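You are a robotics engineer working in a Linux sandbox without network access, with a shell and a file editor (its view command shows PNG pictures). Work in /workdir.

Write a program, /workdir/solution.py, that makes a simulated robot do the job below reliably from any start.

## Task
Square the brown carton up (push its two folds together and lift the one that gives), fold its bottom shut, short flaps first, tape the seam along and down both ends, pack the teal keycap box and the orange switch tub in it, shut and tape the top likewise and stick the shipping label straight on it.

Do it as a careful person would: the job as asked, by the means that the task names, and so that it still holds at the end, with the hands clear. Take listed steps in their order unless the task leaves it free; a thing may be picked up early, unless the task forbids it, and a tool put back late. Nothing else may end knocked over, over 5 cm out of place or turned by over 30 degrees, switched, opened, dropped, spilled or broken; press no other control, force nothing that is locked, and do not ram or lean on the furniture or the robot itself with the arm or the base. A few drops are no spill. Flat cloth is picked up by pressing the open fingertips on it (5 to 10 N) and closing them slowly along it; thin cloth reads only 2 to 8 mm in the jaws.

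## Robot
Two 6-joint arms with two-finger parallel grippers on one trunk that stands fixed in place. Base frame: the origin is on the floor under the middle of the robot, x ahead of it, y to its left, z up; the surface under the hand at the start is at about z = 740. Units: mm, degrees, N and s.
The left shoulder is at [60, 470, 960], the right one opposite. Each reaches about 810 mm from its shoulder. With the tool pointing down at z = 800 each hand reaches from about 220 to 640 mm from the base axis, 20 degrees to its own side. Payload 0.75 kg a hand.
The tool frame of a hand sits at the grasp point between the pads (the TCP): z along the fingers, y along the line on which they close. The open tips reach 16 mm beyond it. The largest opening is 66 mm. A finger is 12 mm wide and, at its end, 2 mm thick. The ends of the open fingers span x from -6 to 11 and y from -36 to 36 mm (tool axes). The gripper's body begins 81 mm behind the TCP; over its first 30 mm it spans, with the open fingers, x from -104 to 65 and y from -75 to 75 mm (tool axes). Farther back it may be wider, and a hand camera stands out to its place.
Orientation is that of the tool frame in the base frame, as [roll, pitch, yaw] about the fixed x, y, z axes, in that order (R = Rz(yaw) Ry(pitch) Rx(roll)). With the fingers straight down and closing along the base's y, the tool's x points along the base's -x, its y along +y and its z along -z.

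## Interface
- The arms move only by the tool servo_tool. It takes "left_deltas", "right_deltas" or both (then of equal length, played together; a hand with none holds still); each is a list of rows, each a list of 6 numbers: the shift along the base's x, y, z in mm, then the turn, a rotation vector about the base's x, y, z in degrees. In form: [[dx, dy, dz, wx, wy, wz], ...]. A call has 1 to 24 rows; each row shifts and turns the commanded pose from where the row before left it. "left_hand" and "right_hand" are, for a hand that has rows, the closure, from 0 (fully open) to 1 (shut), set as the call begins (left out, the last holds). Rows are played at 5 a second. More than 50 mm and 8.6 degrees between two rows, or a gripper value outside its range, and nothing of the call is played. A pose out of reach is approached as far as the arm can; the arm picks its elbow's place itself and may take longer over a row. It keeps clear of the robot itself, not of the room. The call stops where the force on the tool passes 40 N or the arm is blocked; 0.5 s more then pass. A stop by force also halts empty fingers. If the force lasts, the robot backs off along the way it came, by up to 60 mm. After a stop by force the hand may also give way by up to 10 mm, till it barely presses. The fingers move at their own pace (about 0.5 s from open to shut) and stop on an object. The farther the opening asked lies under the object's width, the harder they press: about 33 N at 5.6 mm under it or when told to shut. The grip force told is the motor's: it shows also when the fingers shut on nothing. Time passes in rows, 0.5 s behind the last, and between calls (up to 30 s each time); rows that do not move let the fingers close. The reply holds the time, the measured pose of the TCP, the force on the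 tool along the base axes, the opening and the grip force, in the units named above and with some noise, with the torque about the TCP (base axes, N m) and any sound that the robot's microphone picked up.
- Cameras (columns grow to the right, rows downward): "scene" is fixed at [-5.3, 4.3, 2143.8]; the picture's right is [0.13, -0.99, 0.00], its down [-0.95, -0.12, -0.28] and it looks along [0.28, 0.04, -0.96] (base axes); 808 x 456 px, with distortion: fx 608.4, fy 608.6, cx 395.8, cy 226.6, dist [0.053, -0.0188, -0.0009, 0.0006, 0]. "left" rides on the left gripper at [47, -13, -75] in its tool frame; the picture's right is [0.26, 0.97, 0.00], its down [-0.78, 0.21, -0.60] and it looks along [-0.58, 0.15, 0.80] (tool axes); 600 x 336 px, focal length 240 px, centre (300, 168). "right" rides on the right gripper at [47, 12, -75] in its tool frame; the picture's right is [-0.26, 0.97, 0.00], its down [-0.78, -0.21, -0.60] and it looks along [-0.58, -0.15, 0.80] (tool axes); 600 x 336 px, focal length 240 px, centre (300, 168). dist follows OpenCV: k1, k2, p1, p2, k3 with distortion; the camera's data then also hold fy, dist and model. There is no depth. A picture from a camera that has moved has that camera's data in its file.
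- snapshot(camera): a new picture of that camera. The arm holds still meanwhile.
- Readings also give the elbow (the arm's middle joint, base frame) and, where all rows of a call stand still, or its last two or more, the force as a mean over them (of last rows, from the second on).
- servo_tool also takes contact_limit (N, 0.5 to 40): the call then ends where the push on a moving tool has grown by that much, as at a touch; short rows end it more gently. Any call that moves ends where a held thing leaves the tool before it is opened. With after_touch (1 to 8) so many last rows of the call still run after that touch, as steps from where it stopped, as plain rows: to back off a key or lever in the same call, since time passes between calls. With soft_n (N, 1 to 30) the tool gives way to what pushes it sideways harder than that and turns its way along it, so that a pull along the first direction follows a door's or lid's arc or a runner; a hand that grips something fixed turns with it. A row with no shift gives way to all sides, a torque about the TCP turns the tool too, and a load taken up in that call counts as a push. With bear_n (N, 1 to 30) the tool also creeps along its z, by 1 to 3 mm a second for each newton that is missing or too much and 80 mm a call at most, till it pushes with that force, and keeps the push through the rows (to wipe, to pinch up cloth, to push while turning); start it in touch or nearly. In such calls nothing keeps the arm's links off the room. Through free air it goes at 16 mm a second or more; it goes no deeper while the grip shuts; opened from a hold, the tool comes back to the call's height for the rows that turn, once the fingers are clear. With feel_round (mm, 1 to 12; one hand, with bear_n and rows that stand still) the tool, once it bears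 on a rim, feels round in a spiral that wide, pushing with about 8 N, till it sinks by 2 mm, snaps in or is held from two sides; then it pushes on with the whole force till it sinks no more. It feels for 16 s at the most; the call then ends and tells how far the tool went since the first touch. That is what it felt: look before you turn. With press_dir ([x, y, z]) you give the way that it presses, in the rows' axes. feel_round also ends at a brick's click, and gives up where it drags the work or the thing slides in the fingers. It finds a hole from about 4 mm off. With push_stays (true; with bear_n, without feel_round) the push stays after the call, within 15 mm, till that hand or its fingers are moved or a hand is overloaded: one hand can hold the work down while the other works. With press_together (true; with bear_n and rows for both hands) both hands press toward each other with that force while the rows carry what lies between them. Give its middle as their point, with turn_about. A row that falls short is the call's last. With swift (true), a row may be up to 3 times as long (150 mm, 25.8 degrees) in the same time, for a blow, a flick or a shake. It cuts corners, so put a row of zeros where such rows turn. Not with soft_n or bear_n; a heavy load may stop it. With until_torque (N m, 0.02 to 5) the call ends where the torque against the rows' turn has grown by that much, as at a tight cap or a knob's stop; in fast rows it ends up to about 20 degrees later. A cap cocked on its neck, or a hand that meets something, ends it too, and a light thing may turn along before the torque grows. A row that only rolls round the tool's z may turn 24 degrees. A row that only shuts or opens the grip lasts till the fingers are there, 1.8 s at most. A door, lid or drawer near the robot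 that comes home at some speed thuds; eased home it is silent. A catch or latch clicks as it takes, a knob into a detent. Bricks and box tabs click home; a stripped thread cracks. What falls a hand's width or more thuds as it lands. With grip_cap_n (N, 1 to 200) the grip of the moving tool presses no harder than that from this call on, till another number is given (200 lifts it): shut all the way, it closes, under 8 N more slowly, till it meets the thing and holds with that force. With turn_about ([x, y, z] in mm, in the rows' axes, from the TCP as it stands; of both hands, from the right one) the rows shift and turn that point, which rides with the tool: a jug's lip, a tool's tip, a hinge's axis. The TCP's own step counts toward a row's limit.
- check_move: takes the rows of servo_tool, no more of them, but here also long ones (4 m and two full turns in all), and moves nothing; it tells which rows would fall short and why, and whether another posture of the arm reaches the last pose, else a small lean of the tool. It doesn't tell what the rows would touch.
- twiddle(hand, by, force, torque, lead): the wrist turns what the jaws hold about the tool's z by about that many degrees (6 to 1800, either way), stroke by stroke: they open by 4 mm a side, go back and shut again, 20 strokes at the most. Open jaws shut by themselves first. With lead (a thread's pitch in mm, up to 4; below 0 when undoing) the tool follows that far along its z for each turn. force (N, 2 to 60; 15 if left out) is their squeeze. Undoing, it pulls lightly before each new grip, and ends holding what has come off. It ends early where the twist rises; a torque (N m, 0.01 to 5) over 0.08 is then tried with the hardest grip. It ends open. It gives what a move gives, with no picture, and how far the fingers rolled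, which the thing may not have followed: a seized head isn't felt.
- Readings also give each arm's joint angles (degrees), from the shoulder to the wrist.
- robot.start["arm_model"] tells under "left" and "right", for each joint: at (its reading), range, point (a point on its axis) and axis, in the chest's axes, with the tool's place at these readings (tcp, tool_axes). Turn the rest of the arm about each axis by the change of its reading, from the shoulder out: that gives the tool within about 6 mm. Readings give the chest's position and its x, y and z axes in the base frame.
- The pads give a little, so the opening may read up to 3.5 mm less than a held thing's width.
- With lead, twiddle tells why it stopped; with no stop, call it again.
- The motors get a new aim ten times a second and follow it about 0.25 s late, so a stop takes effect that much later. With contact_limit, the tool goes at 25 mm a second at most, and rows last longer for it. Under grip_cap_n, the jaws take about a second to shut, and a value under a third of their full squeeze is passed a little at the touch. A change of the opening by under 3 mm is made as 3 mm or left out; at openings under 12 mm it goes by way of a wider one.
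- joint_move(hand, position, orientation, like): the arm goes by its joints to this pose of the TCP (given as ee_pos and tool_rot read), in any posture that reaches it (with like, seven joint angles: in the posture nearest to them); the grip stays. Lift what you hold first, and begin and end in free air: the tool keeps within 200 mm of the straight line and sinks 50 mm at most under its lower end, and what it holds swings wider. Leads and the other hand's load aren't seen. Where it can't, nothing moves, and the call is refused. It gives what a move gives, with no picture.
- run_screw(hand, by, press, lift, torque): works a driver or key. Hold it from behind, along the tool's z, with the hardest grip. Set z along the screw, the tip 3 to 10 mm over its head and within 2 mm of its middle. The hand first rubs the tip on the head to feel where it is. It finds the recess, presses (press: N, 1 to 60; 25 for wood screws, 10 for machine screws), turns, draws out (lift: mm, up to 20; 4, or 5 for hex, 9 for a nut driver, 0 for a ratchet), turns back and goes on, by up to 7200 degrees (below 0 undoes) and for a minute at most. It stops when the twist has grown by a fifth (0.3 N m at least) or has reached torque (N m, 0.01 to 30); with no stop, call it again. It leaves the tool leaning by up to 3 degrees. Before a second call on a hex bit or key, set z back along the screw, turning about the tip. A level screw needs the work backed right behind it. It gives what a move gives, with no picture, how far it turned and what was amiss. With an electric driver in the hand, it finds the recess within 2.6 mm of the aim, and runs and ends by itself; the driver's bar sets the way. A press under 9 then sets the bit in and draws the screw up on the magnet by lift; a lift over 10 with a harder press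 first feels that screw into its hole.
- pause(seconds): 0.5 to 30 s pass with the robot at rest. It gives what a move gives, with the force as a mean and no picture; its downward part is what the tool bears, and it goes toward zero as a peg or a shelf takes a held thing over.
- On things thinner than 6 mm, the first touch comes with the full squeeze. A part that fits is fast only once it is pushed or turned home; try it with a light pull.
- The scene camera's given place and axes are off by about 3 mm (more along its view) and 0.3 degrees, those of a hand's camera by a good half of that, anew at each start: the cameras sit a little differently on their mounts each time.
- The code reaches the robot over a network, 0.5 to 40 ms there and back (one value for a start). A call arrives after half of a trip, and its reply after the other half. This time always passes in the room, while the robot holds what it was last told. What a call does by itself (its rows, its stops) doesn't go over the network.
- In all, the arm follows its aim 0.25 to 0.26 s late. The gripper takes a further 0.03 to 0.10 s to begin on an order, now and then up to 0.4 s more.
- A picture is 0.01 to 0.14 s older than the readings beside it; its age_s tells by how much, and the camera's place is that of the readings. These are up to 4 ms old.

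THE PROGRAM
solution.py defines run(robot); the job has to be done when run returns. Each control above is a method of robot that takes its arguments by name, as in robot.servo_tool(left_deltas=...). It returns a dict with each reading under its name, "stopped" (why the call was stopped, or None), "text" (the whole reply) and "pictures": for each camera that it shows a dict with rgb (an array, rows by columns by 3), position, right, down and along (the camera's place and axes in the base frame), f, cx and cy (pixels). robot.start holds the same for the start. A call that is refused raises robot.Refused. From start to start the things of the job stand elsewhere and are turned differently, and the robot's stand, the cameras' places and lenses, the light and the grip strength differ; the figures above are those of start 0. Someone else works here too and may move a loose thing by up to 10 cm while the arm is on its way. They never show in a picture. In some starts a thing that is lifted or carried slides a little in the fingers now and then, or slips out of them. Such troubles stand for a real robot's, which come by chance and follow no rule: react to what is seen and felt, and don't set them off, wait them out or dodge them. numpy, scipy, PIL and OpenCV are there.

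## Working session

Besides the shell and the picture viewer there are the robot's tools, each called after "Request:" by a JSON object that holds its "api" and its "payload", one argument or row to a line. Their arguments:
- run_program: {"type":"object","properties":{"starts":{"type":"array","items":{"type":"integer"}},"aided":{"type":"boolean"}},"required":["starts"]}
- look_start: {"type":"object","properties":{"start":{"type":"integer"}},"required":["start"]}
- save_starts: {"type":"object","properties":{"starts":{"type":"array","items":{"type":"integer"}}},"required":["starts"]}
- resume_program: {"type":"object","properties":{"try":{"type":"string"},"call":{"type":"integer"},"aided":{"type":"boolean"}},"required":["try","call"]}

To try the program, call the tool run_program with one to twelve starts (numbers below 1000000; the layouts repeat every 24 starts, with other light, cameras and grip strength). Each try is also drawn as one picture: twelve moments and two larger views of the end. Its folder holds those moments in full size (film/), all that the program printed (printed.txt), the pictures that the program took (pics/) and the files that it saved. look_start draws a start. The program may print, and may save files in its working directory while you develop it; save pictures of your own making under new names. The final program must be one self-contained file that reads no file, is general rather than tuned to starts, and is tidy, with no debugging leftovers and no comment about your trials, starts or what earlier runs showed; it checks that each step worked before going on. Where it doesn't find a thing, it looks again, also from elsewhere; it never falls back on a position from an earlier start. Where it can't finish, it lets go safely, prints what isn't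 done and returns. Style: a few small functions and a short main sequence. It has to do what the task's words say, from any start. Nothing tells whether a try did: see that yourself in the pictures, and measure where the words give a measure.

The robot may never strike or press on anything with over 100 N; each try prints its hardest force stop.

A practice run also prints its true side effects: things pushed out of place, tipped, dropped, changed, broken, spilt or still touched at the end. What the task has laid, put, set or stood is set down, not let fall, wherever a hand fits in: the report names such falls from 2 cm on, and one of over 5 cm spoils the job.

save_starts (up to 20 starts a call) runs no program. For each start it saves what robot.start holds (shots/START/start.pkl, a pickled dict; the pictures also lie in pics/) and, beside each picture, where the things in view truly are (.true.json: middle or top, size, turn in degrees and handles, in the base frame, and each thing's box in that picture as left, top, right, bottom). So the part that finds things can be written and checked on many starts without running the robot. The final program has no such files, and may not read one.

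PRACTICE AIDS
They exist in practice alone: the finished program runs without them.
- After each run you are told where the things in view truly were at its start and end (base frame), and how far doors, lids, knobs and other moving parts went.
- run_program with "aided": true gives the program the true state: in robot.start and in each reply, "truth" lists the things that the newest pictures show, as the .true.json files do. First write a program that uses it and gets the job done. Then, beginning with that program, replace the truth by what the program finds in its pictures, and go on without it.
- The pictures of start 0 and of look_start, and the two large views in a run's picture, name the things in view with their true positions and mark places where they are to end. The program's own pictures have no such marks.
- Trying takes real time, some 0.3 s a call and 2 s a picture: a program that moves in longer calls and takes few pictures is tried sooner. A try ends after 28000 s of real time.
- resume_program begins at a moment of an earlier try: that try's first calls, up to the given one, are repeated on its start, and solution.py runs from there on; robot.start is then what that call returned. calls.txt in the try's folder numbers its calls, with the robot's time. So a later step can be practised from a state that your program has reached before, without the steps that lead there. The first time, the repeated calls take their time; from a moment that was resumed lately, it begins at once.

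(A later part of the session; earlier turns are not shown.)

```bash
cd /workdir; cat s2/g_tape.py s2/h_main.py
```

```text
# ---------------------------------------------------------------- taping

ROLLER = vec(142, -51, 30)
GUN_GRASP = pose((-35, -17, 24), aim(-UP, (0, -1, 0)))
GUN_SHAPE = ([(35 + 40 * cos(a), 8 + 40 * sin(a), z, 15) for a in range(0, 360, 36) for z in (14, 44)]
             + [(x, -18, 29, 18) for x in (-140, -110, -80)] + [(142, -51, z, 13) for z in (12, 46)])
GUN_SIDE = dashed(vec((-37.5, -37.5, 70.5, 148.5, 142, 101, -37.5), (-32.5, 24.5, 24.5, -46.5, -57, -45.5, -32.5), -1),
                  vec((-45, -153, -153, -45), (-29, -29, -8, -8), 12), circle(35, 8, 5, 54)[2:12], circle(35, 8, 4, 37)[2:8])
RISEN, UNFLIPPED, FLIPPED = vec(25, -18, (88, 108, 108), 0, (35, 17, -17), -10)  # postures with the gun hanging high up

# Along the seam: where the roller is (x, z), how the gun leans, and the push (x, z).
UP_THE_NEAR_END = [(-117, -20, -10, 3.5, 3), (-117, 0, -15, 3, 3)]
ONTO_THE_TOP = [(-113, 11, -20, 2, 2), (-103, 15, -22, 1, 0), (-85, 12, -22, 1, -6)]
ALONG_THE_TOP = [(-40, 12, -15, 1, -10), (20, 12, 0, 1, -10), (80, 12, 0, 1, -10)]
DOWN_THE_FAR_END = [(100, 12, 15, 1, -8), (118, 13, 35, 1, -3), (130, 0, 55, 0, 0), (130, -42, 60, 0, 0),
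                    (120, -42, 60, -3, 0), (119, -50, 58, -3, 0)]
CUTTING = [(119, -50, lean, -3, 0) for lean in (42, 36, 30)]


def gun_pose(x, z, lean):
    """The hanging gun in the frame of the carton's top, with its roller at x and z."""
    return tip_at(vec(x, 0, z), aim((0, 1, 0), (-cos(lean), 0, sin(lean))), ROLLER)


STROKE = np.array([gun_pose(*at) for at in ((-128, -42, -6), (-85, 12, -22), (40, 12, 0), (130, 0, 55), (130, -50, 60), (150, -50, 35))])


def holding_poses():
    """Choices for the open right hand that holds both long flaps down at the seam."""
    x, tilt, way = combinations((20, 40, 60), range(10, 36, 5), (0, 15, 30))
    return tip_at(vec(x, 0, 0), rot_z(way) @ rot_y(180 - tilt))[x - 3 * tilt * cos(2 * way) > -15]


def taping_scores(rig, sites):
    needs = []
    for top in (UPRIGHT, UPSIDE_DOWN):
        carton = Carton(np.eye(4), top)
        needs += [(rig.left, raised(STROKE, top)[None] @ GUN_GRASP, {"flipped": True, "held": in_tool(GUN_GRASP, GUN_SHAPE), "opening": 22}),
                  (rig.right, raised(pinch_choices(carton), -TABLE), {}),
                  (rig.right, np.stack([raised(holding_poses(), top + up) for up in (0, 60)], 1), {"opening": OPEN})]
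    cramped = np.maximum(25 - np.minimum(footprint_gaps(rig, sites, 109, 79), origin(sites)[:, 0] - rig.edge - 65), 0)
    return site_scores(rig, sites, needs, cramped + remoteness(sites, 395, 10, 29, 4))


def rising_way(rig, place, grasp=GUN_GRASP):
    """Poses in which the left hand swings the gun round and upright.

    Carried level, the gun would turn in the fingers, so its nose stays on the table until it nearly hangs."""
    lying, shares = place @ GUN_GRASP, np.linspace(0, 1, 10)
    way, tilt = -np.sign(joints(1, lying)[5]), 65 * shares
    x, y, yaw = np.linspace((*origin(lying)[:2], yaw_of(place)), (rig.edge / 2 + 300, 415 - 25 * way, 125 * way - 8), 10).T
    handles = pose(vec(x, y, TABLE + 183 * sin(tilt) + 24 * cos(tilt) - tilt / 16), rot_z(yaw) @ rot_y(tilt))
    poses = handles @ pose(-origin(GUN_GRASP)) @ stepped(GUN_GRASP, difference(GUN_GRASP, grasp) * shares[:, None])
    return [*poses, shifted(poses[-1], (-40, 0, 230)), forward(1, RISEN)]


def hold_gun(arm, grasp):
    arm.hold(in_tool(grasp, GUN_SHAPE), 4.0, apply(inverse(grasp), (20, 0, 28)), apply(inverse(grasp), ROLLER))


def grasp_gun(rig):
    arm = rig.left

    def plan(place):
        twists = np.arange(-14, 15, 2)
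        choices = place @ pose(origin(GUN_GRASP), rot_z(twists) @ GUN_GRASP[:3, :3])
        return [choices[(np.abs(twists) + 99 * (room(arm.joints(choices)) < 4)).argmin()]]

    grasp, = approach(rig, arm, GUN, plan)
    rig.move({arm: raised(grasp, 45)}, grips={arm: 50})
    rig.settle(arm)
    rig.move({arm: grasp}, step=10)
    rig.grip({arm: 0})
    check_grip(arm, GUN, 22)
    hold_gun(arm, GUN_GRASP)
    del rig.places[GUN]
    return grasp @ inverse(GUN_GRASP)


def raise_gun(rig, place):
    arm = rig.left
    rig.follow({arm: rising_way(rig, place)[1:]}, step=20, turn=5, batch=12)
    check_grip(arm, GUN, 22)
    rig.move({arm: forward(arm.side, UNFLIPPED)}, by_joints=True)
    rig.jump(arm, FLIPPED)


def put_gun_back(rig, place, grasp):
    arm, way = rig.left, rising_way(rig, place, grasp)
    try:
        if arm.posture[4] < 0:
            travel(rig, {arm: forward(arm.side, FLIPPED)})
            rig.jump(arm, UNFLIPPED)
            rig.move({arm: way[-1]}, by_joints=True)
        if len(arm.held):
            rig.follow({arm: way[norm(origin(np.array(way)) - origin(arm.pose)).argmin()::-1]}, step=15, turn=4, batch=12)
    finally:
        arm.hold()
        rig.places[GUN] = place
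    rig.grip({arm: 50})
    rig.move({arm: raised(arm.target, 100)})


def fit_gun(hand_pose, views):
    """The hand's pose on the gun, which may have slid and turned in the fingers, and how well that fits the views."""
    def grasps(p):
        return pose(origin(GUN_GRASP) + p[..., 3:], rot_y(-p[..., 0]) @ rot_x(p[..., 1]) @ rot_z(p[..., 2]) @ GUN_GRASP[:3, :3])

    def model(p):
        return placed(hand_pose @ inverse(grasps(p)), GUN_SIDE), None

    fits = [fit(views, model, (turn, 0, 0, 0, 0, 0), (12, 5, 4, 12, 8, 12), ((0, 3, 4, 5), range(6))) for turn in (-10, 5, 20, 35)]
    best, quality = max(fits, key=lambda found: found[1])
    return grasps(best), quality


def measure_gun(rig):
    """Where the hand is on the hanging gun, as the other hand's camera shows it."""
    arm, frame = rig.left, rig.carton.frame
    travel(rig, {arm: frame @ gun_pose(-165, 70, -6) @ GUN_GRASP})
    gun, views = arm.pose @ inverse(GUN_GRASP), []
    for way in (122, 55):
        views += views_from(rig, {rig.right: vantage(rig, rig.right, apply(gun, (40, 0, 29)), 270, (55, 65, 75),
                                                     yaw_of(frame) + way + vec(-6, 0, 6))})[1:]
    grasp, quality = fit_gun(arm.pose, views)
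    gun_note(rig, grasp, quality)  # DEV
    if quality < 0.2:
        raise Failed("the tape gun does not show in the hand")
    hold_gun(arm, grasp)
    return grasp


def hold_flaps(rig):
    """Press both long flaps shut with the open right hand."""
    arm, carton = rig.right, rig.carton
    gun = block(carton.frame @ gun_pose(-90, 12, -22), (-153, -60, 0), (150, 60, 58))
    choices = carton.frame @ holding_poses()
    T = best_poses(rig, arm, np.stack([choices, raised(choices, 70)], 1), [carton.blocks(range(4)) + [gun]], OPEN)[0]
    travel(rig, {arm: raised(T, 75)}, OPEN)
    rig.move({arm: raised(T, 55)})
    rig.settle(arm)
    rig.move({arm: (raised(T, 20), -12 * UP)}, step=6)
    rig.move({arm: (T, -20 * UP)}, step=6, grips={arm: 56})
    seam = dashed([(0, 0, 0), (107, 0, 0)], length=3)
    found, quality = fit([View(rig, arm)], lambda p: (placed(carton.frame @ level(*p.T, 0), seam), None), (0, 0, 0), (0, 6, 3))
    log('seam', found, round(quality, 2), 'height', round(origin(arm.pose)[2] - origin(T)[2]))  # DEV
    if abs(origin(arm.pose)[2] - origin(T)[2]) > 12 or quality < 0.25 or abs(found[1] + 50 * sin(found[2])) > 8:
        raise Failed("the long flaps do not press shut")
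    carton.flaps[:] = 90
    return T


def press(rig, arm, points, obstacles, force, tilts=(10, 20, 30, 40)):
    """Press on some points in turn with the shut fingertips, and stay on the last."""
    axes = best_axes(rig, arm, lambda axes: [tip_at(point + up * UP, axes) for up in (0, 40) for point in points[::3]],
                     [obstacles] * 2 * len(points[::3]), tilts)
    travel(rig, {arm: tip_at(points[0] + 40 * UP, axes)}, 0)
    for point in points:
        rig.follow({arm: [raised(arm.target, 15)] * (point is not points[0]) + [tip_at(point + 12 * UP, axes)]})
        rig.move({arm: (tip_at(point, axes), -force * UP)}, step=6)


def run_tape(rig, grasp):
    """Lay tape up the near end, along the seam and down the far end, and cut it."""
    (left, right), carton = rig.arms, rig.carton

    def lead(stations, step=6, swerve=0):
        frame = rig.carton.frame @ pose((-121, 0, 0), rot_z(swerve)) @ pose((121, 0, 0))
        for x, z, lean, forward_push, upward_push in stations:
            rig.move({left: pushing(frame, gun_pose(x, z, lean) @ grasp, forward_push, 0, upward_push)}, step=step)
            tape_note(rig, grasp, (x, z, lean))  # DEV

    held = hold_flaps(rig)
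    lead([(-140, 20, -6, 0, 0), (-130, -42, -6, 0, 0)], step=15)
    if origin(left.pose)[2] > origin(left.target)[2] + 18:
        raise Failed("the tape gun does not get down beside the carton")
    rig.settle(left)
    rig.heard = ""
    for swerve in (0, 3, -3, 6, -6):
        lead([(-118, -42, -6, 4, 0)], swerve=swerve)
        if "rip" in rig.heard:
            break
    else:
        raise Failed("the tape does not catch on the carton")
    lead(UP_THE_NEAR_END, swerve=swerve)
    lead(ONTO_THE_TOP)
    rig.move({right: raised(held, 60)}, step=12)
    rig.move({right: shifted(held, 60 * UP - 170 * carton.frame[:3, 1])})
    lead(ALONG_THE_TOP, step=10)
    press(rig, right, [apply(carton.frame, (-50, -45, 0))], carton.blocks(range(4)) + arm_blocks(left), 10, (20, 30, 40, 45))
    lead(DOWN_THE_FAR_END)
    rig.heard = ""
    lead(CUTTING)
    log('cut:', rig.heard)  # DEV
    lead([(150, -50, 35, 0, 0), (160, 90, 10, 0, 0)], step=10)
    rig.move({right: raised(right.pose, 60)})


def tape_seam(rig):
    if room(joints(1, rig.carton.frame @ STROKE @ GUN_GRASP, flipped=True)).min() < 11:
        swivel(rig)
    fold_long_flaps(rig)
    park(rig, rig.right)
    place, grasp = grasp_gun(rig), GUN_GRASP
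    try:
        raise_gun(rig, place)
        grasp = measure_gun(rig)
        run_tape(rig, grasp)
    except Failed:
        withdraw(rig)
        raise
    finally:
        park(rig, rig.right)
        put_gun_back(rig, place, grasp)
    if observe(rig).flaps[[LEFT, RIGHT]].min() < 65:
        raise Failed("the tape does not hold the flaps")


# ---------------------------------------------------------------- turning the carton over and packing it

def side_pose(side, gap, spin, tilt):
    """An open hand against a long wall, in a frame in the middle of the carton."""
    return tip_at(vec(0, side * (75 + gap), 0), rot_y(spin) @ aim((0, -side, 0), (1, 0, 0)) @ rot_y(tilt))


def turning_way(start, end, turn):
    """Frames of the carton's middle as it is lifted, turned by an angle and set down, with the angles turned."""
    angles = np.r_[[0] * 4, np.linspace(0, turn, 9), turn, turn]
    lifts = np.r_[108, 138, 155, 170, [175] * 9, 74, 60] if turn else np.r_[130, [140] * 13, 128]
    shares = np.r_[0, np.linspace(0, 1, 4), [1] * 10]
    return raised(stepped(start, difference(start, end) * shares[:, None]), lifts) @ pose(axes=rot_y(-angles)), angles


def turning_choices(side, way, angles):
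    spin, tilt = combinations(range(0, 360, 15), (-12, 12))
    stations = [(0, 40, 120), (0, 40, 0), *((i, 0, 0) for i in range(0, len(way), 2)), (-1, 40, 0), (-1, 40, 120)]
    return np.stack([raised(way[i], up) @ side_pose(side, gap, spin, tilt * cos(angles[i])) for i, gap, up in stations], 1), spin, tilt


def turning_site(rig):
    sites = level(*combinations(np.arange(max(rig.edge + 100, 320), 440, 20), range(-30, 160, 20), (-10, 0, 10)))
    needs = [(arm, turning_choices(arm.side, *turning_way(np.eye(4), np.eye(4), 180))[0], {"opening": OPEN}) for arm in rig.arms]
    cramped = np.maximum(20 - footprint_gaps(rig, sites, 125, 79), 0)
    return sites[site_scores(rig, sites, needs, cramped + remoteness(sites, *origin(rig.carton.frame)[:2], 0, 4)).argmax()]


def take_between(rig, site, turn):
    """Take the upside-down carton between both hands by its long walls and set it down at a site, turned over or not."""
    way, angles = turning_way(raised(rig.carton.frame, -UPSIDE_DOWN), site, turn)
    holds = {}
    for arm in rig.arms:
        choices, spins, tilts = turning_choices(arm.side, way, angles)
        best = best_of(rig, arm, choices, (), OPEN)
        holds[arm] = spins[best], tilts[best]

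    def both(i, gap=0, push=0, up=0):
        return {arm: (raised(way[i], up) @ side_pose(arm.side, gap, spin, tilt * cos(angles[i])), -arm.side * push * way[i][:3, 1])
                for arm, (spin, tilt) in holds.items()}

    travel(rig, poses_of(both(0, 40, up=120)), OPEN)
    rig.follow(together([both(0, 35), both(0, 8)]))
    rig.follow(together([both(0), both(0, push=11)]), step=5)
    rig.follow(together([both(i, push=11) for i in range(1, len(way) - 1)]), step=15, turn=6, batch=12)
    rig.follow(together([both(-1, push=11), both(-1, 6, up=2)]), step=5)
    rig.follow(together([both(-1, 40, up=2), both(-1, 40, up=120)]), step=15)
    rig.carton = Carton(site, UPRIGHT) if turn else Carton(site, UPSIDE_DOWN, 0, rig.carton.flaps)
    observe(rig)


def turn_over(rig):
    site = turning_site(rig)
    way = turning_way(raised(rig.carton.frame, -UPSIDE_DOWN), site, 180)
    if min(margins(rig, arm, turning_choices(arm.side, *way)[0], (), OPEN).max() for arm in rig.arms) < 5:
        take_between(rig, site, 0)
    take_between(rig, site, 180)


def spread_long_flaps(rig):
    for _ in range(3):
        if rig.carton.flaps[[LEFT, RIGHT]].max() < -25:
            return
        push_flaps(rig, [Spreading(rig, rig.left, LEFT), Spreading(rig, rig.right, RIGHT)])
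        observe(rig)
    raise Failed("the long flaps do not stay spread")


def pack(rig, name):
    floor = raised(rig.carton.frame, 10 - UPRIGHT)
    if name == KEYCAPS:
        y, goals = -24, [pose((x, 0, 3), rot_x(-8) @ rot_z(turn)) for x in (-20, 0, 20) for turn in (0, 180)]
    else:
        y, goals = 38, [pose((x, 0, 0), rot_z(turn)) for x in (-25, 0, 25) for turn in range(0, 360, 15)]
    carry(rig, rig.right, name, floor @ shifted(np.array(goals), (0, y, 0)), 120 * UP - y * floor[:3, 1], spare=10)
    del rig.places[name]


# ---------------------------------------------------------------- the label

def label_pinches():
    """Choices for the right hand on the end of the label that hangs over the feeder, in the label's frame."""
    return np.array([tip_at(vec(-36, y, 0), rot_z(turn) @ rot_y(tilt) @ aim((1, 0, 0), (0, 0, spin)))
                     for y, turns in ((0, (-20, 0, 20)), (-22, (20, 35, 50))) for turn in turns
                     for tilt in (25, 30, 35) for spin in (1, -1)])


def laying_pose(pinch, angle, up=0, back=0):
    """The hand that holds the label by one end while the other end lies in its place."""
    return shifted(pinch, (86 - 86 * cos(angle) - back, 0, 86 * sin(angle) + up))


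def label_choices(label, carton):
    """Ways to bring the label from its feeder onto the carton, as lists of poses of the right hand."""
    return np.array([[label @ pinch, label @ pinch @ pose((0, 0, -45)), goal @ laying_pose(pinch, 6), label @ shifted(pinch, (-32, 0, 80)),
                      goal @ laying_pose(pinch, 44, 35), goal @ laying_pose(pinch, 6, 50, 60)]
                     for goal in (carton.frame, carton.frame @ pose(axes=rot_z(180))) for pinch in label_pinches()])


def clear_feeder(rig):
    """Draw the parcel to the left with a fingertip if it stands in the way of the hand that takes the label."""
    arm, label = rig.left, raised(rig.places[LABEL], 75)
    for _ in range(3):
        carton, shifts = rig.carton, vec(*combinations((0, -30), range(0, 211, 30)), 0)
        moved = [Carton(frame, UPRIGHT, 0, carton.flaps) for frame in shifted(carton.frame, shifts)]
        scores = [min(margins(rig, rig.right, label_choices(label, there), [there.blocks()] * 4, 14, [LABEL]).max(), 8,
                      footprint_gaps(rig, raised(there.frame, -UPRIGHT), 109, 79) - 5, origin(there.frame)[0] - rig.edge - 55)
                  for there in moved] - norm(shifts) / 40 - 3 * shifts.any(1)
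        log('feeder', shifts[scores.argmax()], round(scores.max()), round(scores[0]))  # DEV
        if scores.argmax() == 0:
            return
        shift = shifts[scores.argmax()]
        press(rig, arm, [apply(carton.frame, (0, 0, 0)) + 55 * unit(shift)], carton.blocks(range(4)), 9, (10, 20))
        rig.move({arm: (shifted(arm.target, shift), 3 * unit(shift) - 9 * UP)}, step=10)
        rig.follow({arm: [(arm.target, -9 * UP), raised(arm.target, 60)]})
        rig.carton = moved[scores.argmax()]
        observe(rig)


def take_label(rig):
    """Peel the label off its feeder. Returns the hand's pose on the label and the label's goal."""
    arm, carton = rig.right, rig.carton
    at = raised(rig.places[LABEL], 75)
    label = raised(locate(rig, LABEL, views_from(rig, {arm: vantage(rig, arm, origin(at), 230, (0, 15, 30))})), 75)
    pinch, before, laid, peeled, *_ = best_poses(rig, arm, label_choices(label, carton), [carton.blocks()] * 4, 14, [LABEL])
    travel(rig, {arm: raised(before, 40)}, 22)
    rig.move({arm: before})
    rig.settle(arm)
    rig.move({arm: pinch}, step=6)
    rig.settle(arm)
    rig.grip({arm: 0})
    rig.move({arm: peeled}, step=6, batch=4)
    pinch = inverse(label) @ pinch
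    return pinch, laid @ inverse(laying_pose(pinch, 6))


def stick_label(rig):
    (left, right), carton = rig.arms, rig.carton
    pinch, goal = take_label(rig)

    def laying(angle, up=0, back=0):
        return goal @ laying_pose(pinch, angle, up, back)

    right.hold(in_tool(pinch, [(x, 0, -x / 2 - 20, 35) for x in (0, 30)]))
    travel(rig, {right: laying(44, 35)})
    right.hold()
    rig.move({right: laying(44, 12)})
    rig.settle(right)
    rig.follow({right: [laying(44), laying(30, back=1), laying(18, back=2), laying(6, back=3)]}, step=5, batch=4)
    press(rig, left, [apply(goal, (28, 0, 0))], carton.blocks(range(4)) + hand_blocks(laying(6)), 8)
    rig.grip({right: 12})
    rig.move({right: laying(6, 4, 40)}, step=5)
    rig.move({right: laying(6, 50, 60)})
    park(rig, right)
    rig.move({left: raised(left.target, 40)})
    spots = [(0, 0), (-38, 0), (-38, 26), (0, 26), (38, 26), (38, -26), (0, -26), (-38, -26)]
    press(rig, left, [apply(goal, (x, y, 0)) for x, y in spots], carton.blocks(range(4)), 8)
    rig.move({left: raised(left.target, 60)})


# ---------------------------------------------------------------- the job

def clear_table(rig):
    for name in sorted((KEYCAPS, TUB), key=lambda name: origin(rig.places[name])[1]):
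        persist(rig, set_aside, name)
    park(rig, rig.right)


def fold_flaps(rig):
    tuck_short_flaps(rig)
    fold_long_flaps(rig)


def fill(rig):
    swivel(rig)
    spread_long_flaps(rig)
    for name in (KEYCAPS, TUB):
        if name in rig.places:
            park(rig, rig.left)
            pack(rig, name)
    observe(rig)


STEPS = [survey, clear_table, square_up, stand_up, fold_flaps, tape_seam, turn_over, fill, fold_flaps, tape_seam, clear_feeder, stick_label, park]
```

```bash
cd /workdir; cat s2/a_geom.py s2/b_arm.py s2/c_plan.py
```

```text
"""Square a carton up, shut and tape its bottom, pack it, shut and tape its top and label it.

Lengths are in mm, angles in degrees and forces in N. A pose is a 4 x 4 matrix in the base frame; most of the
geometry also takes stacks of them.
"""
import collections
import itertools

import cv2
import numpy as np
from scipy.optimize import least_squares
from scipy.spatial.transform import Rotation

TABLE = 740.0
UP = np.array([0.0, 0.0, 1.0])


class Failed(Exception):
    """A step did not work."""


# ---------------------------------------------------------------- geometry

def vec(*values):
    return np.stack(np.broadcast_arrays(*values), -1).astype(float)


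def norm(v):
    return np.linalg.norm(v, axis=-1)


def unit(v):
    return np.asarray(v, float) / np.expand_dims(norm(v), -1)


def sin(degrees):
    return np.sin(np.radians(degrees))


def cos(degrees):
    return np.cos(np.radians(degrees))


def arccos(value):
    return np.degrees(np.arccos(np.clip(value, -1, 1)))


def bearing(x, y):
    return np.degrees(np.arctan2(y, x))


def wrap(degrees, period=360):
    return (degrees + period / 2) % period - period / 2


def rot_about(axis, angle):
    R, i, j = np.zeros(np.shape(angle) + (3, 3)), (axis + 1) % 3, (axis + 2) % 3
    R[..., axis, axis] = 1
    R[..., i, i] = R[..., j, j] = cos(angle)
    R[..., j, i], R[..., i, j] = sin(angle), -sin(angle)
    return R


def rot_x(angle):
    return rot_about(0, angle)


def rot_y(angle):
    return rot_about(1, angle)


def rot_z(angle):
    return rot_about(2, angle)


def rot(vector):
    return Rotation.from_rotvec(np.array(vector, float), degrees=True).as_matrix()


def pose(position=(0, 0, 0), axes=np.eye(3)):
    T = np.zeros(np.broadcast_shapes(np.shape(position)[:-1], axes.shape[:-2]) + (4, 4))
    T[..., :3, :3], T[..., :3, 3], T[..., 3, 3] = axes, position, 1
    return T


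def level(x, y, yaw, z=TABLE):
    return pose(vec(x, y, z), rot_z(yaw))


def origin(T):
    return T[..., :3, 3]


def yaw_of(T):
    return bearing(T[..., 0, 0], T[..., 1, 0])


def inverse(T):
    return np.linalg.inv(T)


def apply(T, points):
    """Points given in the frame T, in the frame that T is given in."""
    stacked = T.ndim > 2 and np.ndim(points) > 1
    return np.asarray(points, float) @ T[..., :3, :3].swapaxes(-1, -2) + (T[..., None, :3, 3] if stacked else origin(T))


def shifted(T, by):
    return pose(origin(T) + by, T[..., :3, :3])


def raised(T, by):
    return shifted(T, np.multiply.outer(by, UP))


def aim(along, closing):
    """Tool axes with the fingers along one direction and closing near another."""
    z = unit(along)
    x = unit(np.cross(closing, z))
    return np.stack([x, np.cross(z, x), z], -1)


def difference(a, b):
    """The row that leads from pose a to pose b."""
    return np.r_[origin(b) - origin(a), Rotation.from_matrix(b[:3, :3] @ a[:3, :3].T).as_rotvec(degrees=True)]


def stepped(T, row):
    return pose(origin(T) + row[..., :3], rot(row[..., 3:]) @ T[:3, :3])


def combinations(*ranges):
    """Every combination of some values, as one array for each range."""
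    return [values.ravel() for values in np.meshgrid(*ranges, indexing="ij")]


# ---------------------------------------------------------------- the arms' kinematics

UPPER_ARM, FOREARM, HAND = vec(59.55, 0, 300), 300.0, 199.8
LOWEST, HIGHEST = vec(-175, -104, 16, -175, -105, -175), vec(175, 70, 178, 175, 126, 175)


def shoulder(side):
    return vec(60, 470 * side, 960)


def chain(side, q):
    """Elbow, wrist and tool pose at the joint angles q."""
    q = np.moveaxis(q, -1, 0)
    R = rot_z(-side * q[0]) @ rot_y(q[1])
    elbow = shoulder(side) + R @ UPPER_ARM
    R = R @ rot_y(q[2])
    wrist = elbow + FOREARM * R[..., 2]
    R = R @ rot_z(-side * q[3]) @ rot_y(q[4]) @ rot_z(-side * q[5])
    return elbow, wrist, pose(wrist + HAND * R[..., 2], R)


def forward(side, q):
    return chain(side, q)[2]


def joints(side, T, flipped=False):
    """Joint angles for a tool pose, with the wrist bent the usual way or flipped."""
    x, y, z = np.moveaxis(apply(T, (0, 0, -HAND)) - shoulder(side), -1, 0)
    upper, reach, lean = norm(UPPER_ARM), norm(vec(x, y, z)), bearing(z, np.hypot(x, y))
    lift = lean - arccos((upper ** 2 + reach ** 2 - FOREARM ** 2) / (2 * upper * reach)) - bearing(*UPPER_ARM[::-2])
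    dip = lean + arccos((FOREARM ** 2 + reach ** 2 - upper ** 2) / (2 * FOREARM * reach))
    M = (rot_z(bearing(x, y)) @ rot_y(dip)).swapaxes(-1, -2) @ T[..., :3, :3]
    sign = -1 if flipped else 1
    return vec(-side * bearing(x, y), lift, dip - lift, -side * bearing(sign * M[..., 0, 2], sign * M[..., 1, 2]),
               sign * arccos(M[..., 2, 2]), -side * bearing(-sign * M[..., 2, 0], sign * M[..., 2, 1]))


def room(q):
    """How many degrees the joints are from their ends and from a straight wrist."""
    return np.minimum(np.minimum(q - LOWEST, HIGHEST - q).min(-1), np.abs(q[..., 4]) - 12)


# ---------------------------------------------------------------- moving the soft arms

SAG = vec(.8, .16, .165, .6, .3, 3.2)  # degrees that a joint yields per N m
PLAY = vec(.25, .08, .32, .22, .15, .28)  # degrees that friction holds a joint back
PLAY_BY_LOAD = vec(0, .08, .055, 0, .05, 0)
OPEN = 66


def camera_pose(data):
    u, _, vt = np.linalg.svd(np.stack([data["right"], data["down"], data["along"]], 1))
    return pose(data["position"], u @ vt)


class Arm:
    """One arm: its readings, its calibration, what it holds and what it was last told."""

    def __init__(self, name, side, reply):
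        self.name, self.side = name, side
        self.offsets, self.mount = np.zeros(6), np.eye(4)
        self.trim, self.lean = np.zeros(6), np.zeros(6)
        self.push, self.adrift = np.zeros(3), False
        self.hold()
        self.read(reply)
        self.aim = self.q
        self.command = self.command_for(self.q)
        self.eye = inverse(self.reading) @ camera_pose(reply["pictures"][name])

    def hold(self, spheres=(), weight=0.0, weight_at=(0, 0, 0), push_at=(0, 0, 0)):
        """Note what the hand holds: its shape, its weight and where it pushes with it (tool frame)."""
        self.held, self.weight, self.weight_at, self.push_at = np.reshape(spheres, (-1, 4)), weight, weight_at, push_at

    def read(self, reply):
        axes = Rotation.from_euler("xyz", reply[self.name + "_tool_rot"], degrees=True).as_matrix()
        self.reading = pose(reply[self.name + "_ee_pos"], axes)
        self.q = joints(self.side, self.reading, reply[self.name + "_joint angles"][5] < 0)
        self.opening = reply[self.name + "_grip_width"]

    @property
    def pose(self):
        return forward(self.side, self.q + self.offsets)

    @property
    def posture(self):
        return self.aim + self.offsets

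    @property
    def target(self):
        return forward(self.side, self.posture)

    def joints(self, T):
        return joints(self.side, T, self.aim[4] < 0)

    def torques(self, q):
        """The torques that the arm's weight, its load and its push put on the joints."""
        elbow, wrist, T = chain(self.side, q + np.array([-np.eye(6), np.eye(6)]) / 2)
        lifting = (7.6 * elbow + 8.1 * wrist + 4.4 * origin(T) + self.weight * apply(T, self.weight_at)) @ UP
        before, after = lifting + apply(T, self.push_at) @ self.push
        return (before - after) / 1000 / np.radians(1)

    def command_for(self, q):
        """The pose to command so that the joints come to read q."""
        self.lean = np.clip(self.lean + (q - self.aim) / 0.3, -1, 1)
        self.aim, torques = q, self.torques(q)
        return forward(self.side, q - SAG * torques + (PLAY + PLAY_BY_LOAD * np.abs(torques)) * self.lean + self.trim)

    def leg(self, T, by_joints, count):
        """Evenly spaced postures on the way to the pose T."""
        if room(self.joints(T)) < min(0, room(self.posture) - 1):
            log(self.joints(T))  # DEV
            raise Failed(f"the {self.name} arm does not reach {origin(T).round()}")
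        shares = np.linspace(0, 1, count + 1)[:, None]
        if by_joints:
            return self.posture + (self.joints(T) - self.posture) * shares
        return self.joints(stepped(self.target, difference(self.target, T) * shares))

    def rows_needed(self, T, push, by_joints, step, turn):
        poses = forward(self.side, self.leg(T, by_joints, 6))
        parts = 6 * np.array([difference(a, b) for a, b in zip(poses, poses[1:])])
        return int(max(norm(parts[:, :3]).max() / step, norm(parts[:, 3:]).max() / turn, norm(push - self.push) / 4) + .99)

    def commands(self, T, push, by_joints, count):
        found = []
        for q, self.push in zip(self.leg(T, by_joints, count)[1:], np.linspace(self.push, push, count + 1)[1:]):
            found.append(self.command_for(q - self.offsets))
        return found


class Rig:
    """Both arms, and what is known of the table. All poses given to it are true poses."""

    def __init__(self, robot):
        self.robot = robot
        self.left, self.right = self.arms = Arm("left", 1, robot.start), Arm("right", -1, robot.start)
        self.scene_mount, self.gains = np.eye(4), {}
        self.edge, self.furniture, self.clutter, self.places, self.carton = None, [], None, {}, None
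        self.heard = ""

    def other(self, arm):
        return self.right if arm is self.left else self.left

    def ask(self, control, **arguments):
        try:
            reply = getattr(self.robot, control)(**arguments)
        except self.robot.Refused as refusal:
            raise Failed(f"the robot refused a move: {refusal}")
        for arm in self.arms:
            arm.read(reply)
        self.heard += reply["text"].partition("heard:")[2].partition("\n")[0]
        note(self, reply, arguments)  # DEV
        return reply

    def wait(self, seconds=0.5):
        self.ask("pause", seconds=seconds)

    def play(self, commands, grips=None, batch=24):
        """Send lists of commanded poses, one pose a row."""
        hands = {arm.name + "_hand": 1 - opening / OPEN for arm, opening in (grips or {}).items()}
        for first in range(0, len(next(iter(commands.values()))), batch):
            rows = {arm: rows_between([arm.command] + poses[first:first + batch]) for arm, poses in commands.items()}
            reply = self.ask("servo_tool", **{arm.name + "_deltas": rows[arm].tolist() for arm in rows}, **hands)
            if reply["stopped"] or "out of reach" in reply["text"]:
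                for arm in rows:
                    arm.command, arm.aim, arm.push, arm.adrift = arm.reading, arm.q, np.zeros(3), True
                raise Failed(f"a move fell short ({(reply['stopped'] or 'out of reach').split(';')[0].split(' (the')[0]})")
            for arm in rows:
                for row in rows[arm]:
                    arm.command = stepped(arm.command, row)

    def follow(self, paths, step=25.0, turn=5.0, by_joints=False, **options):
        """Lead the arms through their lists of poses, in straight lines or by their joints.

        A pose may come paired with the force that the tool is to exert there."""
        commands = {arm: [] for arm in paths}
        before = {arm: (arm.aim, arm.push) for arm in paths}
        try:
            for goals in zip(*paths.values()):
                goals = {arm: goal if isinstance(goal, tuple) else (goal, np.zeros(3)) for arm, goal in zip(paths, goals)}
                count = max(1, *(arm.rows_needed(*goal, by_joints, step, turn) for arm, goal in goals.items()))
                for arm, goal in goals.items():
                    commands[arm] += arm.commands(*goal, by_joints, count)
        except Failed:
            for arm in paths:
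                arm.aim, arm.push = before[arm]
            raise
        self.play(commands, **options)

    def move(self, targets, **options):
        self.follow({arm: [goal] for arm, goal in targets.items()}, **options)

    def grip(self, openings):
        self.play({arm: [arm.command] for arm in openings}, openings)

    def settle(self, *arms):
        """In free air, trim the commands until the tools are at their targets."""
        for _ in range(3):
            off = [arm for arm in arms if norm(difference(arm.pose, arm.target) * [1, 1, 1, 1.5, 1.5, 1.5]) > 1.2]
            for arm in off:
                error = np.where(np.abs(arm.aim - arm.q) > 0.08, arm.aim - arm.q, 0)
                arm.lean, arm.trim = np.where(error, np.sign(error), arm.lean), np.clip(arm.trim + error, -1.2, 1.2)
            if off:
                self.play({arm: [arm.command_for(arm.aim)] for arm in off})

    def jump(self, arm, posture):
        """Have the robot itself go to a nearby posture. This passes a straight wrist, and finds the command again after a stop."""
        aim, command = arm.aim, arm.command_for(posture - arm.offsets)
        arm.aim = aim
        self.ask("joint_move", hand=arm.name, position=origin(command).tolist(), like=np.insert(posture, 2, 0).tolist(),
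                 orientation=Rotation.from_matrix(command[:3, :3]).as_euler("xyz", True).tolist())
        arm.aim, arm.command, arm.adrift = posture - arm.offsets, command, False


def rows_between(poses):
    rows = np.array([difference(a, b) for a, b in zip(poses, poses[1:])])
    return np.round(rows / np.maximum(1, np.maximum(norm(rows[:, :3]) / 49.5, norm(rows[:, 3:]) / 8.5))[:, None], 3)


# ---------------------------------------------------------------- keeping clear

TIP = vec(2.5, 0, 16)


def block(T, low, high):
    """An obstacle: the box between two corners in the frame T."""
    return T @ pose(np.add(low, high) / 2), np.abs(np.subtract(high, low)) / 2


def bar(a, b, radius):
    return block(pose(a, aim(b - a, (0.1, 1, 0.2))), (-radius, -radius, -radius), (radius, radius, norm(b - a) + radius))


def hand_blocks(T, opening=0):
    wide = opening / 2 + 22
    return [block(T, (-20, -wide, -73), (20, wide, 0)), block(T, (-22, -77, -97), (22, 77, -71)),
            block(T, (0, -28, -97), (65, 28, -68)), block(T, (-124, -26, -145), (0, 26, -92)),
            block(T, (-42, -42, -230), (42, 42, -97))]


def arm_blocks(arm):
    elbow, wrist, T = chain(arm.side, arm.q + arm.offsets)
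    held = [block(T, sphere[:3] - sphere[3], sphere[:3] + sphere[3]) for sphere in arm.held]
    return [bar(shoulder(arm.side), elbow, 50), bar(elbow, wrist, 40)] + hand_blocks(T, arm.opening) + held


def hand_spheres(arm, opening):
    """Spheres (x, y, z, radius) that cover the hand, but for its fingertips."""
    finger = [(7, 4, -6, 6), (11, 9, -24, 10), (16, 13, -44, 13), (10, 13, -62, 14)]
    spheres = [(i * x, j * (y + opening / 2), z, r) for x, y, z, r in finger for i in (1, -1) for j in (1, -1)]
    spheres += [(x, y, -84, 15) for x in (-9, 9) for y in (-62, -31, 0, 31, 62)]
    spheres += [(30, -13 * arm.side, -85, 10), (51, -13 * arm.side, -82, 14), (-50, 0, -124, 14), (-80, 0, -122, 24),
                (-102, 0, -112, 24), (-12, 0, -120, 36), (0, 0, -160, 42), (0, 0, -200, 42)]
    return np.array(spheres, float)


def distances(points, blocks):
    """How far each point is from the nearest block."""
    least = np.full(points.shape[:-1], 999.0)
    for T, half in blocks:
        x, y, z = np.moveaxis(np.abs((points - origin(T)) @ T[:3, :3]) - half, -1, 0)
        outside = np.sqrt(np.maximum(x, 0) ** 2 + np.maximum(y, 0) ** 2 + np.maximum(z, 0) ** 2)
        least = np.minimum(least, outside + np.minimum(np.maximum(np.maximum(x, y), z), 0))
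    return least


def gaps(arm, q, spheres, blocks, weights=1.0):
    """The least gap that postures leave between the blocks and the forearm or some spheres on the hand."""
    elbow, wrist, T = chain(arm.side, q)
    forearm = distances(np.linspace(wrist, elbow, 6), blocks).min(0) - 35
    return np.minimum(forearm, ((distances(apply(T, spheres[:, :3]), blocks) - spheres[:, 3]) * weights).min(-1))


def surroundings(rig, but=()):
    """The furniture and the things on the table, without the carton."""
    things = [block(T, *box) for name, T in rig.places.items() if name not in but for box in THINGS[name].boxes]
    return rig.furniture + things


def margins(rig, arm, choices, obstacles=(), opening=0, but=(), flipped=False, held=()):
    """For lists of tool poses, how clear each keeps of the joints' ends and of the obstacles, less some for strain.

    obstacles holds a list of further blocks for each of the first poses of a list."""
    q, spheres = joints(arm.side, choices, flipped), np.r_[hand_spheres(arm, opening), np.reshape(held, (-1, 4))]
    weights = np.ones(len(spheres))
    weights[:16] = 90 / (16 - spheres[:16, 2])  # a small gap will do near the fingertips
    score = np.minimum(3 * room(q).min(-1) - 12, 20)
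    reached = (room(q).min(-1) > 1.5) & (np.abs(np.diff(q, axis=-2)) < 120).all((-1, -2))
    for i, near in itertools.zip_longest(range(choices.shape[-3]), obstacles, fillvalue=[]):
        score[reached] = np.minimum(score[reached], gaps(arm, q[reached, i], spheres, surroundings(rig, but) + near, weights))
    return np.where(reached, score - np.abs(np.abs(q[..., 3:]) - vec(0, 60, 0)).max(-2).sum(-1) / 60, -999)


def pick_best(arm, scores):
    plan_note(arm, scores)  # DEV
    if scores.max() < -40:
        raise Failed(f"the {arm.name} hand cannot get to where it is needed")
    return scores.argmax()


def best_of(rig, arm, choices, *details, cost=0.0):
    """The number of the list of tool poses with the best margin."""
    return pick_best(arm, margins(rig, arm, np.asarray(choices), *details) - cost)


def best_poses(rig, arm, choices, *details, **more):
    return choices[best_of(rig, arm, choices, *details, **more)]


def tip_at(point, axes, tip=TIP):
    return pose(point - axes @ tip, axes)


def leaning(*tilts):
    """Tool axes that lean every way and are rolled every way."""
    tilt, way, spin = combinations(tilts, range(0, 360, 15), range(0, 360, 30))
    return rot_z(way) @ rot_y(180 - tilt) @ rot_z(spin)


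def best_axes(rig, arm, poses_for, obstacles, tilts):
    """The best way to lean the shut hand, for the list of poses that poses_for makes of tool axes."""
    axes = leaning(*tilts)
    return axes[best_of(rig, arm, np.stack(poses_for(axes), 1), obstacles)]


def route(rig, arm, goal, opening):
    """Postures on a short and clear way to a posture, and the gap by which that way is worse than its ends."""
    blocks = surroundings(rig) + arm_blocks(rig.other(arm)) + (rig.carton.blocks() if rig.carton else [])
    spheres = np.r_[hand_spheres(arm, opening), arm.held, [(2, -opening / 2, 10, 7), (2, opening / 2, 10, 7)]]
    start, ends = arm.posture, forward(arm.side, np.array([arm.posture, goal]))
    wanted = min(20, gaps(arm, np.array([start, goal]), spheres, blocks).min() - 1)
    for count, lift, stray in ((1, 0, 0), (30, 120, 0), (60, 220, 12), (150, 280, 30)):
        chance = np.random.default_rng(count)
        lifted = arm.joints(shifted(ends, chance.uniform((-.3, -.3, 0), (.3, .3, 1), (count, 2, 3)) * lift))
        middle = lifted.mean(1) + chance.normal(0, stray, (count, 6)) * vec(1, 1, 1, .5, .5, .5)
        ways = np.stack(np.broadcast_arrays(start, lifted[:, 0], middle, lifted[:, 1], goal), 1)
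        q = np.linspace(ways[:, :-1], ways[:, 1:], 9 if lift else 16)
        clear = gaps(arm, q, spheres, blocks)
        worst = np.where(room(q[..., 1:, :]).min((0, 2)) > 0, clear.min((0, 2)) - wanted, -99)
        cost = np.abs(np.diff(ways, axis=1))[..., :5].sum((1, 2)) / 20 + np.maximum(25 - clear, 0).mean((0, 2))
        best = (cost - 20 * np.minimum(worst, 0)).argmin()
        if worst[best] >= 0:
            break
    return ways[best, 1:] if lift else [goal], min(worst[best], 0) + max(wanted - 4, 0)


def travel(rig, goals, opening=None):
    """Bring each arm in turn to its pose, round whatever is in the way, and set the fingers meanwhile."""
    waiting = list(goals)
    for _ in range(2 * len(goals)):
        arm = waiting.pop(0)
        width = opening[arm] if isinstance(opening, dict) else opening
        way, margin = route(rig, arm, arm.joints(goals[arm]), max(width or 0, arm.opening))
        route_note(arm, way, margin)  # DEV
        if margin < -6 or waiting and gaps(arm, way[-1], hand_spheres(arm, OPEN), arm_blocks(waiting[0])) < 10:
            waiting.append(arm)
            continue
        arm.trim = np.zeros(6)
        rig.follow({arm: list(forward(arm.side, np.array(way)))}, by_joints=True, step=40, turn=7.5,
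                   grips=None if width is None else {arm: width})
        if arm.adrift:
            rig.jump(arm, arm.posture)
        if not waiting:
            return
    raise Failed(f"the {waiting[0].name} arm finds no clear way")
```

```bash
cd /workdir; sed -n '/^def sprung/,/^def swivel/p' s2_072/f_job.py; sed -n '/^class Carton/,$p' s2/e_see.py; cat mk.sh lg.sh lc.sh
```

```text
def sprung(angle):
    """The angle to which a flap springs back from an angle that it was creased to."""
    return np.sign(angle) * np.clip(0.6 * abs(angle) - 7, 0, 70)


class Pusher:
    """A plan for a fingertip that pushes a flap to an angle. Its methods return lists of goals for the hand."""

    def __init__(self, rig, arm, flap, end, extra=()):
        known, short = rig.carton, flap in (FAR, NEAR)
        self.outward = outward = end < known.flaps[flap] and end < 0
        self.arm, self.flap, self.begin, self.end = arm, flap, min(known.flaps[flap], 50), end
        self.squaring = np.clip(known.skew / 8, -1, 1) * short
        self.carton = carton = Carton(known.frame, known.top, 0 if short else known.skew, known.flaps)
        self.across = arm is rig.left and flap == RIGHT
        other_half = block(carton.flap(flap, 0), (-400, -300, 0), (-107, 90, 400) if short else (-68 if outward else -77, 300, 400))
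        near = [*extra, *carton.blocks((1, 3, 5, 7) if short else (0, 2, 4, 6) if outward else range(6 if self.across else 4))]
        near += [] if self.across else [other_half]
        keys = np.linspace(self.begin, end, 4)
        own = [[] if short or outward else [block(carton.flap(flap, angle), (-2, -107, 0), (2, 107, FLAP))] for angle in keys]
        stations = [(angle,) for angle in keys] + [(self.begin, 20, 50), (sprung(end), 20, 50)]
        self.axes = best_axes(rig, arm, lambda axes: [self.spot(axes, *station) for station in stations],
                              [near + more for more in own] + [list(extra)], (10, 20, 28) if short or outward else range(10, 71, 10))

    def spot(self, axes, angle, off=0, up=0):
        if self.outward:
            at = (-4 - off, 0, 56)
        elif self.flap in (FAR, NEAR):
            at = (4 + off + max(0, 45 - angle) / 4, 15 * self.squaring, 48 + max(0, 60 - angle) / 6)
        else:
            at = (4 + off + max(0, -angle) / 8, 35 * self.across, 55 + max(0, -angle) / 8)
            axes = rot(self.carton.flap(self.flap, 0)[:3, 1] * (9 - angle / 5)) @ axes
        return tip_at(apply(self.carton.flap(self.flap, angle), at) + up * UP, axes)

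    def reach(self):
        return [self.spot(self.axes, self.begin, 20, 50), self.spot(self.axes, self.begin, 18), self.spot(self.axes, self.begin, 2)]

    def bend(self, push):
        way = vec(1 if self.outward else -1, -self.squaring, 0) * push
        return [(self.spot(self.axes, angle), self.carton.flap(self.flap, angle)[:3, :3] @ way * min(1, i / 3))
                for i, angle in enumerate(np.linspace(self.begin, self.end, 10))][1:]

    def release(self):
        angles = np.linspace(self.end, sprung(self.end), 4)[1:]
        return [self.spot(self.axes, angle, 6 if self.end > 100 else 20) for angle in angles] + [self.spot(self.axes, angles[-1], 20, 50)]


def push_flaps(rig, flaps, end, push, in_turn=False):
    """Push flaps to an angle, each with its hand, and let them spring back. In turn, the first is held there meanwhile."""
    pushers = [Pusher(rig, arm, flap, end) for arm, flap in flaps.items()]
    travel(rig, {pusher.arm: pusher.reach()[0] for pusher in pushers}, 0)
    for group in [[pusher] for pusher in pushers] if in_turn else [pushers]:
        rig.move({pusher.arm: pusher.reach()[1] for pusher in group})
        rig.follow({pusher.arm: pusher.reach()[2:] + pusher.bend(push) for pusher in group}, step=10, batch=6)
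    rig.wait()
    rig.follow({pusher.arm: pusher.release() for pusher in pushers}, step=14)
    rig.carton.flaps[list(flaps.values())] = sprung(end)


def pinch_pose(carton, angle, spin, back=0, inward=0):
    """The right hand round the near end of the right long flap."""
    return carton.flap(RIGHT, angle) @ hand((-inward, -56 - back * sin(50), 10 + back * cos(50)), (0, sin(50), -cos(50)), (spin, 0, 0))


def start_long_flaps(rig):
    """The short flaps stand up enough to block the long ones: hold them down, lead one long flap over them and crease it."""
    (left, right), carton = rig.arms, rig.carton
    spin, first = max((1, -1), key=lambda spin: -pinch_pose(carton, 0, spin)[2, 0]), np.clip(carton.flaps[RIGHT], -15, 20)
    pinching = hand_blocks(pinch_pose(carton, 42, spin))

    def on_short(axes, angle, off=4, up=0):
        return tip_at(apply(carton.flap(FAR, angle), (off, 8, 50)) + (up - 2) * UP, axes)

    leaned = Carton(carton.frame, carton.top, carton.skew, (90, carton.flaps[LEFT], 90, 42))
    axes = best_axes(rig, left, lambda axes: [on_short(axes, 95), on_short(axes, 60, 15, 50)],
                     [leaned.blocks((1, 5, 7)) + pinching], (10, 20, 28))
    above = pinch_pose(carton, first, spin, inward=5)
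    travel(rig, {left: on_short(axes, 60, 15, 50), right: raised(above, 90)}, {left: 0, right: 56})
    rig.settle(right)
    rig.follow({left: [on_short(axes, 60, 15), on_short(axes, 80), (on_short(axes, 97), -1.5 * UP)],
                right: [raised(above, 40), raised(above, 15), pinch_pose(carton, first, spin)]}, step=10)
    rig.move({right: pinch_pose(carton, 22, spin)})
    rig.grip({right: 0})
    if right.opening < 1.5:
        raise Failed("the long flap is not between the fingers")
    rig.follow({right: [pinch_pose(carton, angle, spin) for angle in (30, 37, 44)]}, step=10, turn=4, batch=3)
    rig.move({left: on_short(axes, 90, up=100)})
    carton.flaps[RIGHT] = 44
    pusher = Pusher(rig, left, RIGHT, 95, pinching)
    travel(rig, {left: pusher.reach()[0]})
    rig.follow({left: pusher.reach()[1:]}, step=12)
    rig.grip({right: 16})
    rig.move({right: pinch_pose(carton, 42, spin, back=110)}, step=12)
    rig.follow({left: pusher.bend(9)}, step=10, batch=6)
    rig.follow({left: pusher.release()}, step=14)
    carton.flaps[RIGHT] = sprung(95)


def tuck_short_flaps(rig):
    for _ in range(3):
        if rig.carton.flaps[[FAR, NEAR]].min() > 68 and abs(rig.carton.skew) < 7:
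            return
        push_flaps(rig, {rig.left: FAR, rig.right: NEAR}, 145, 4)
        observe(rig, skew=abs(rig.carton.skew) + 8)
    raise Failed("the short flaps do not stay folded")


def fold_long_flaps(rig):
    """Crease both long flaps so that they lean far over the short ones."""
    for _ in range(6):
        angles = rig.carton.flaps[[LEFT, RIGHT]]
        if angles.min() > 35:
            return
        sides = dict([(rig.left, LEFT), (rig.right, RIGHT)][::1 if angles[0] > angles[1] else -1])
        if angles.min() < -18:
            push_flaps(rig, sides, 6, 4)
        elif angles.max() < 30:
            start_long_flaps(rig)
        else:
            push_flaps(rig, sides, 95, 10, in_turn=True)
        observe(rig)
    raise Failed("the long flaps do not fold over the short ones")


def swivel(rig):
class Carton:
    """The standing carton: its place, its height, how far it is out of square and the angles of its upper flaps."""

    def __init__(self, place, top, skew=0, flaps=(0, 0, 0, 0)):
        self.top, self.skew, self.flaps = top, skew, np.array(flaps, float)
        self.frame = level(*origin(place)[:2], yaw_of(place), TABLE + top)
        self.sizes = [(157, 6 - top), (218, 3 - top)] * 2 + [(146, FLAP), (214, FLAP)] * 2

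    def panels(self, x, y, yaw, skew, *flaps):
        """Frames of the walls and of the flaps, with x outward and y along the hinge."""
        across = 77 * vec(sin(skew), cos(skew), 0)
        hinges = [pose((107, 0, -6), rot_z(-skew)), pose(across - 3 * UP, rot_z(90)),
                  pose((-107, 0, -6), rot_z(180 - skew)), pose(-across - 3 * UP, rot_z(270))]
        hinges = [level(x, y, yaw, TABLE + self.top) @ hinge for hinge in hinges]
        return np.stack(hinges + [hinge @ pose(axes=rot_y(-angle)) for hinge, angle in zip(hinges, flaps)], -3)

    def state(self):
        return np.r_[origin(self.frame)[:2], yaw_of(self.frame), self.skew, self.flaps]

    def flap(self, which, angle):
        return self.panels(*self.state())[which] @ pose(axes=rot_y(-angle))

    def blocks(self, which=range(8)):
        frames = self.panels(*self.state())
        return [block(frames[i], (-2, -self.sizes[i][0] / 2, 0), (2, self.sizes[i][0] / 2, self.sizes[i][1])) for i in which]

    def model(self, states):
        frames, dashes = self.panels(*states.T), []
        for i, (width, height) in enumerate(self.sizes):
            outline = rectangle(0, height, -width / 2, width / 2, 2 * (i < 4))[:, ::-1]
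            dashes.append(placed(frames[:, i], dashed(outline[:4] if i > 3 else np.roll(outline[:4], 1, 0))))
        return np.concatenate(dashes, 1), frames

    def fitted(self, views, shift, turn, skew, flaps):
        def doubt(states):
            angles = states[:, 4:]
            return (8 * (1 - np.exp(-((angles - self.flaps) / 20) ** 2)) + np.maximum(angles - 92, 0)).sum(1)

        groups = [(0, 1, 2), (0, 1, 2, 3), (3,)] + [(4,), (5,), (6,), (7,)] * bool(flaps)
        state, quality = fit(views, self.model, self.state(), (shift, shift, turn, skew, *[flaps] * 4), groups, self.sizes, doubt)
        return type(self)(level(*state[:3]), self.top, state[3], state[4:]), quality

    def sought(self, views, skew=5, flaps=90):
        """The carton as some views show it, even if it has been moved, and how well it fits them."""
        found = [self.fitted(views, 25, 10, skew, flaps)]
        if found[0][1] < 0.235:
            states = self.state() + np.random.default_rng(0).uniform(-1, 1, (16, 1500, 8)) * vec(190, 190, 60, 0, 0, 0, 0, 0)
            scores = np.array([support(views, self.model(some)[0], None, (), 9)[0] for some in states])
            hopeful = states.reshape(-1, 8)[np.argsort(-scores.ravel())[:60]]
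            while len(hopeful) and len(found) < 6:
                found.append(type(self)(level(*hopeful[0, :3]), self.top, self.skew, self.flaps).fitted(views, 22, 10, skew, flaps))
                hopeful = hopeful[norm(hopeful - hopeful[0]) > 25]
        return max(found, key=lambda pair: pair[1])


class LyingCarton(Carton):
    """The squared carton as it lies on a long wall. Its place is that of the middle of this wall."""

    def panels(self, x, y, yaw, *angles):
        frames = super().panels(0, 0, 0, *angles)
        hinge = level(x, y, yaw) @ pose((0, -47, 2), rot_x(90) @ rot_z(270))
        return (hinge @ inverse(frames[..., LEFT, :, :]))[..., None, :, :] @ frames


def observe(rig, skew=5):
    """Look at the carton from both sides and bring what is known of it up to date."""
    for distance, ways in ((400, (75, 90, 105)), (440, (45, 60))):
        at = origin(rig.carton.frame) - 15 * UP
        views = views_from(rig, {arm: vantage(rig, arm, at, distance, (35, 45), np.multiply(ways, -arm.side)) for arm in rig.arms})
        carton, quality = rig.carton.sought(views, skew)
        carton, quality = carton_note(rig, carton, quality)  # DEV
        if quality > 0.2:
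            rig.carton = carton
            return carton
    raise Failed("the carton is not to be seen as it should be")
#!/bin/bash
# mk.sh [last step | experiment file] : build a development solution.py
cd /workdir; cat s2/[a-z]_*.py > solution.py
case "$1" in [0-9]*) echo "LAST = $1" >> solution.py;; ?*) cat "$1" >> solution.py;; esac; python3 -c "import solution"
#!/bin/bash
# lg.sh RUN [start] : brief logs of a run;  V=1 verbose; FROM=regex skips up to it
for d in /workdir/runs/0$1_start${2:-*} /workdir/runs/$1_start${2:-*}; do [ -d $d ] || continue; echo "--- ${d##*/}"
if [ -n "$V" ]; then cat $d/log.txt; else grep -v '^ ' $d/log.txt; fi | sed -n "/${FROM:-.}/,\$p" | sed -e 's/\. / /g; s/\.\]/]/g; s/  */ /g; s/\[ /[/g; s/ \]/]/g; s/ w6[56]\.[0-9]//g; s/ w0\.[0-9]//g; s/_scores:[0-9]*//; s/ margins//; s/== STAGE/==/' | cut -c1-${W:-200}; done
#!/bin/bash
# lc.sh RUN START FROM TO : calls of a run
V=1 ./lg.sh $1 $2 | awk -v a=$3 -v b=$4 '{if (match($0,/#[0-9]+/)) n=substr($0,RSTART+1,RLENGTH-1)+0; if (n>=a && n<=b) print}' | grep -v 'PIC\|^ plan \|^ route\|MOVED\| observe:' | sed -E 's/ ([a-z]{1,4})[a-z_]*:([0-9]+)/ \1\2/' | cut -c1-${W:-150}
```

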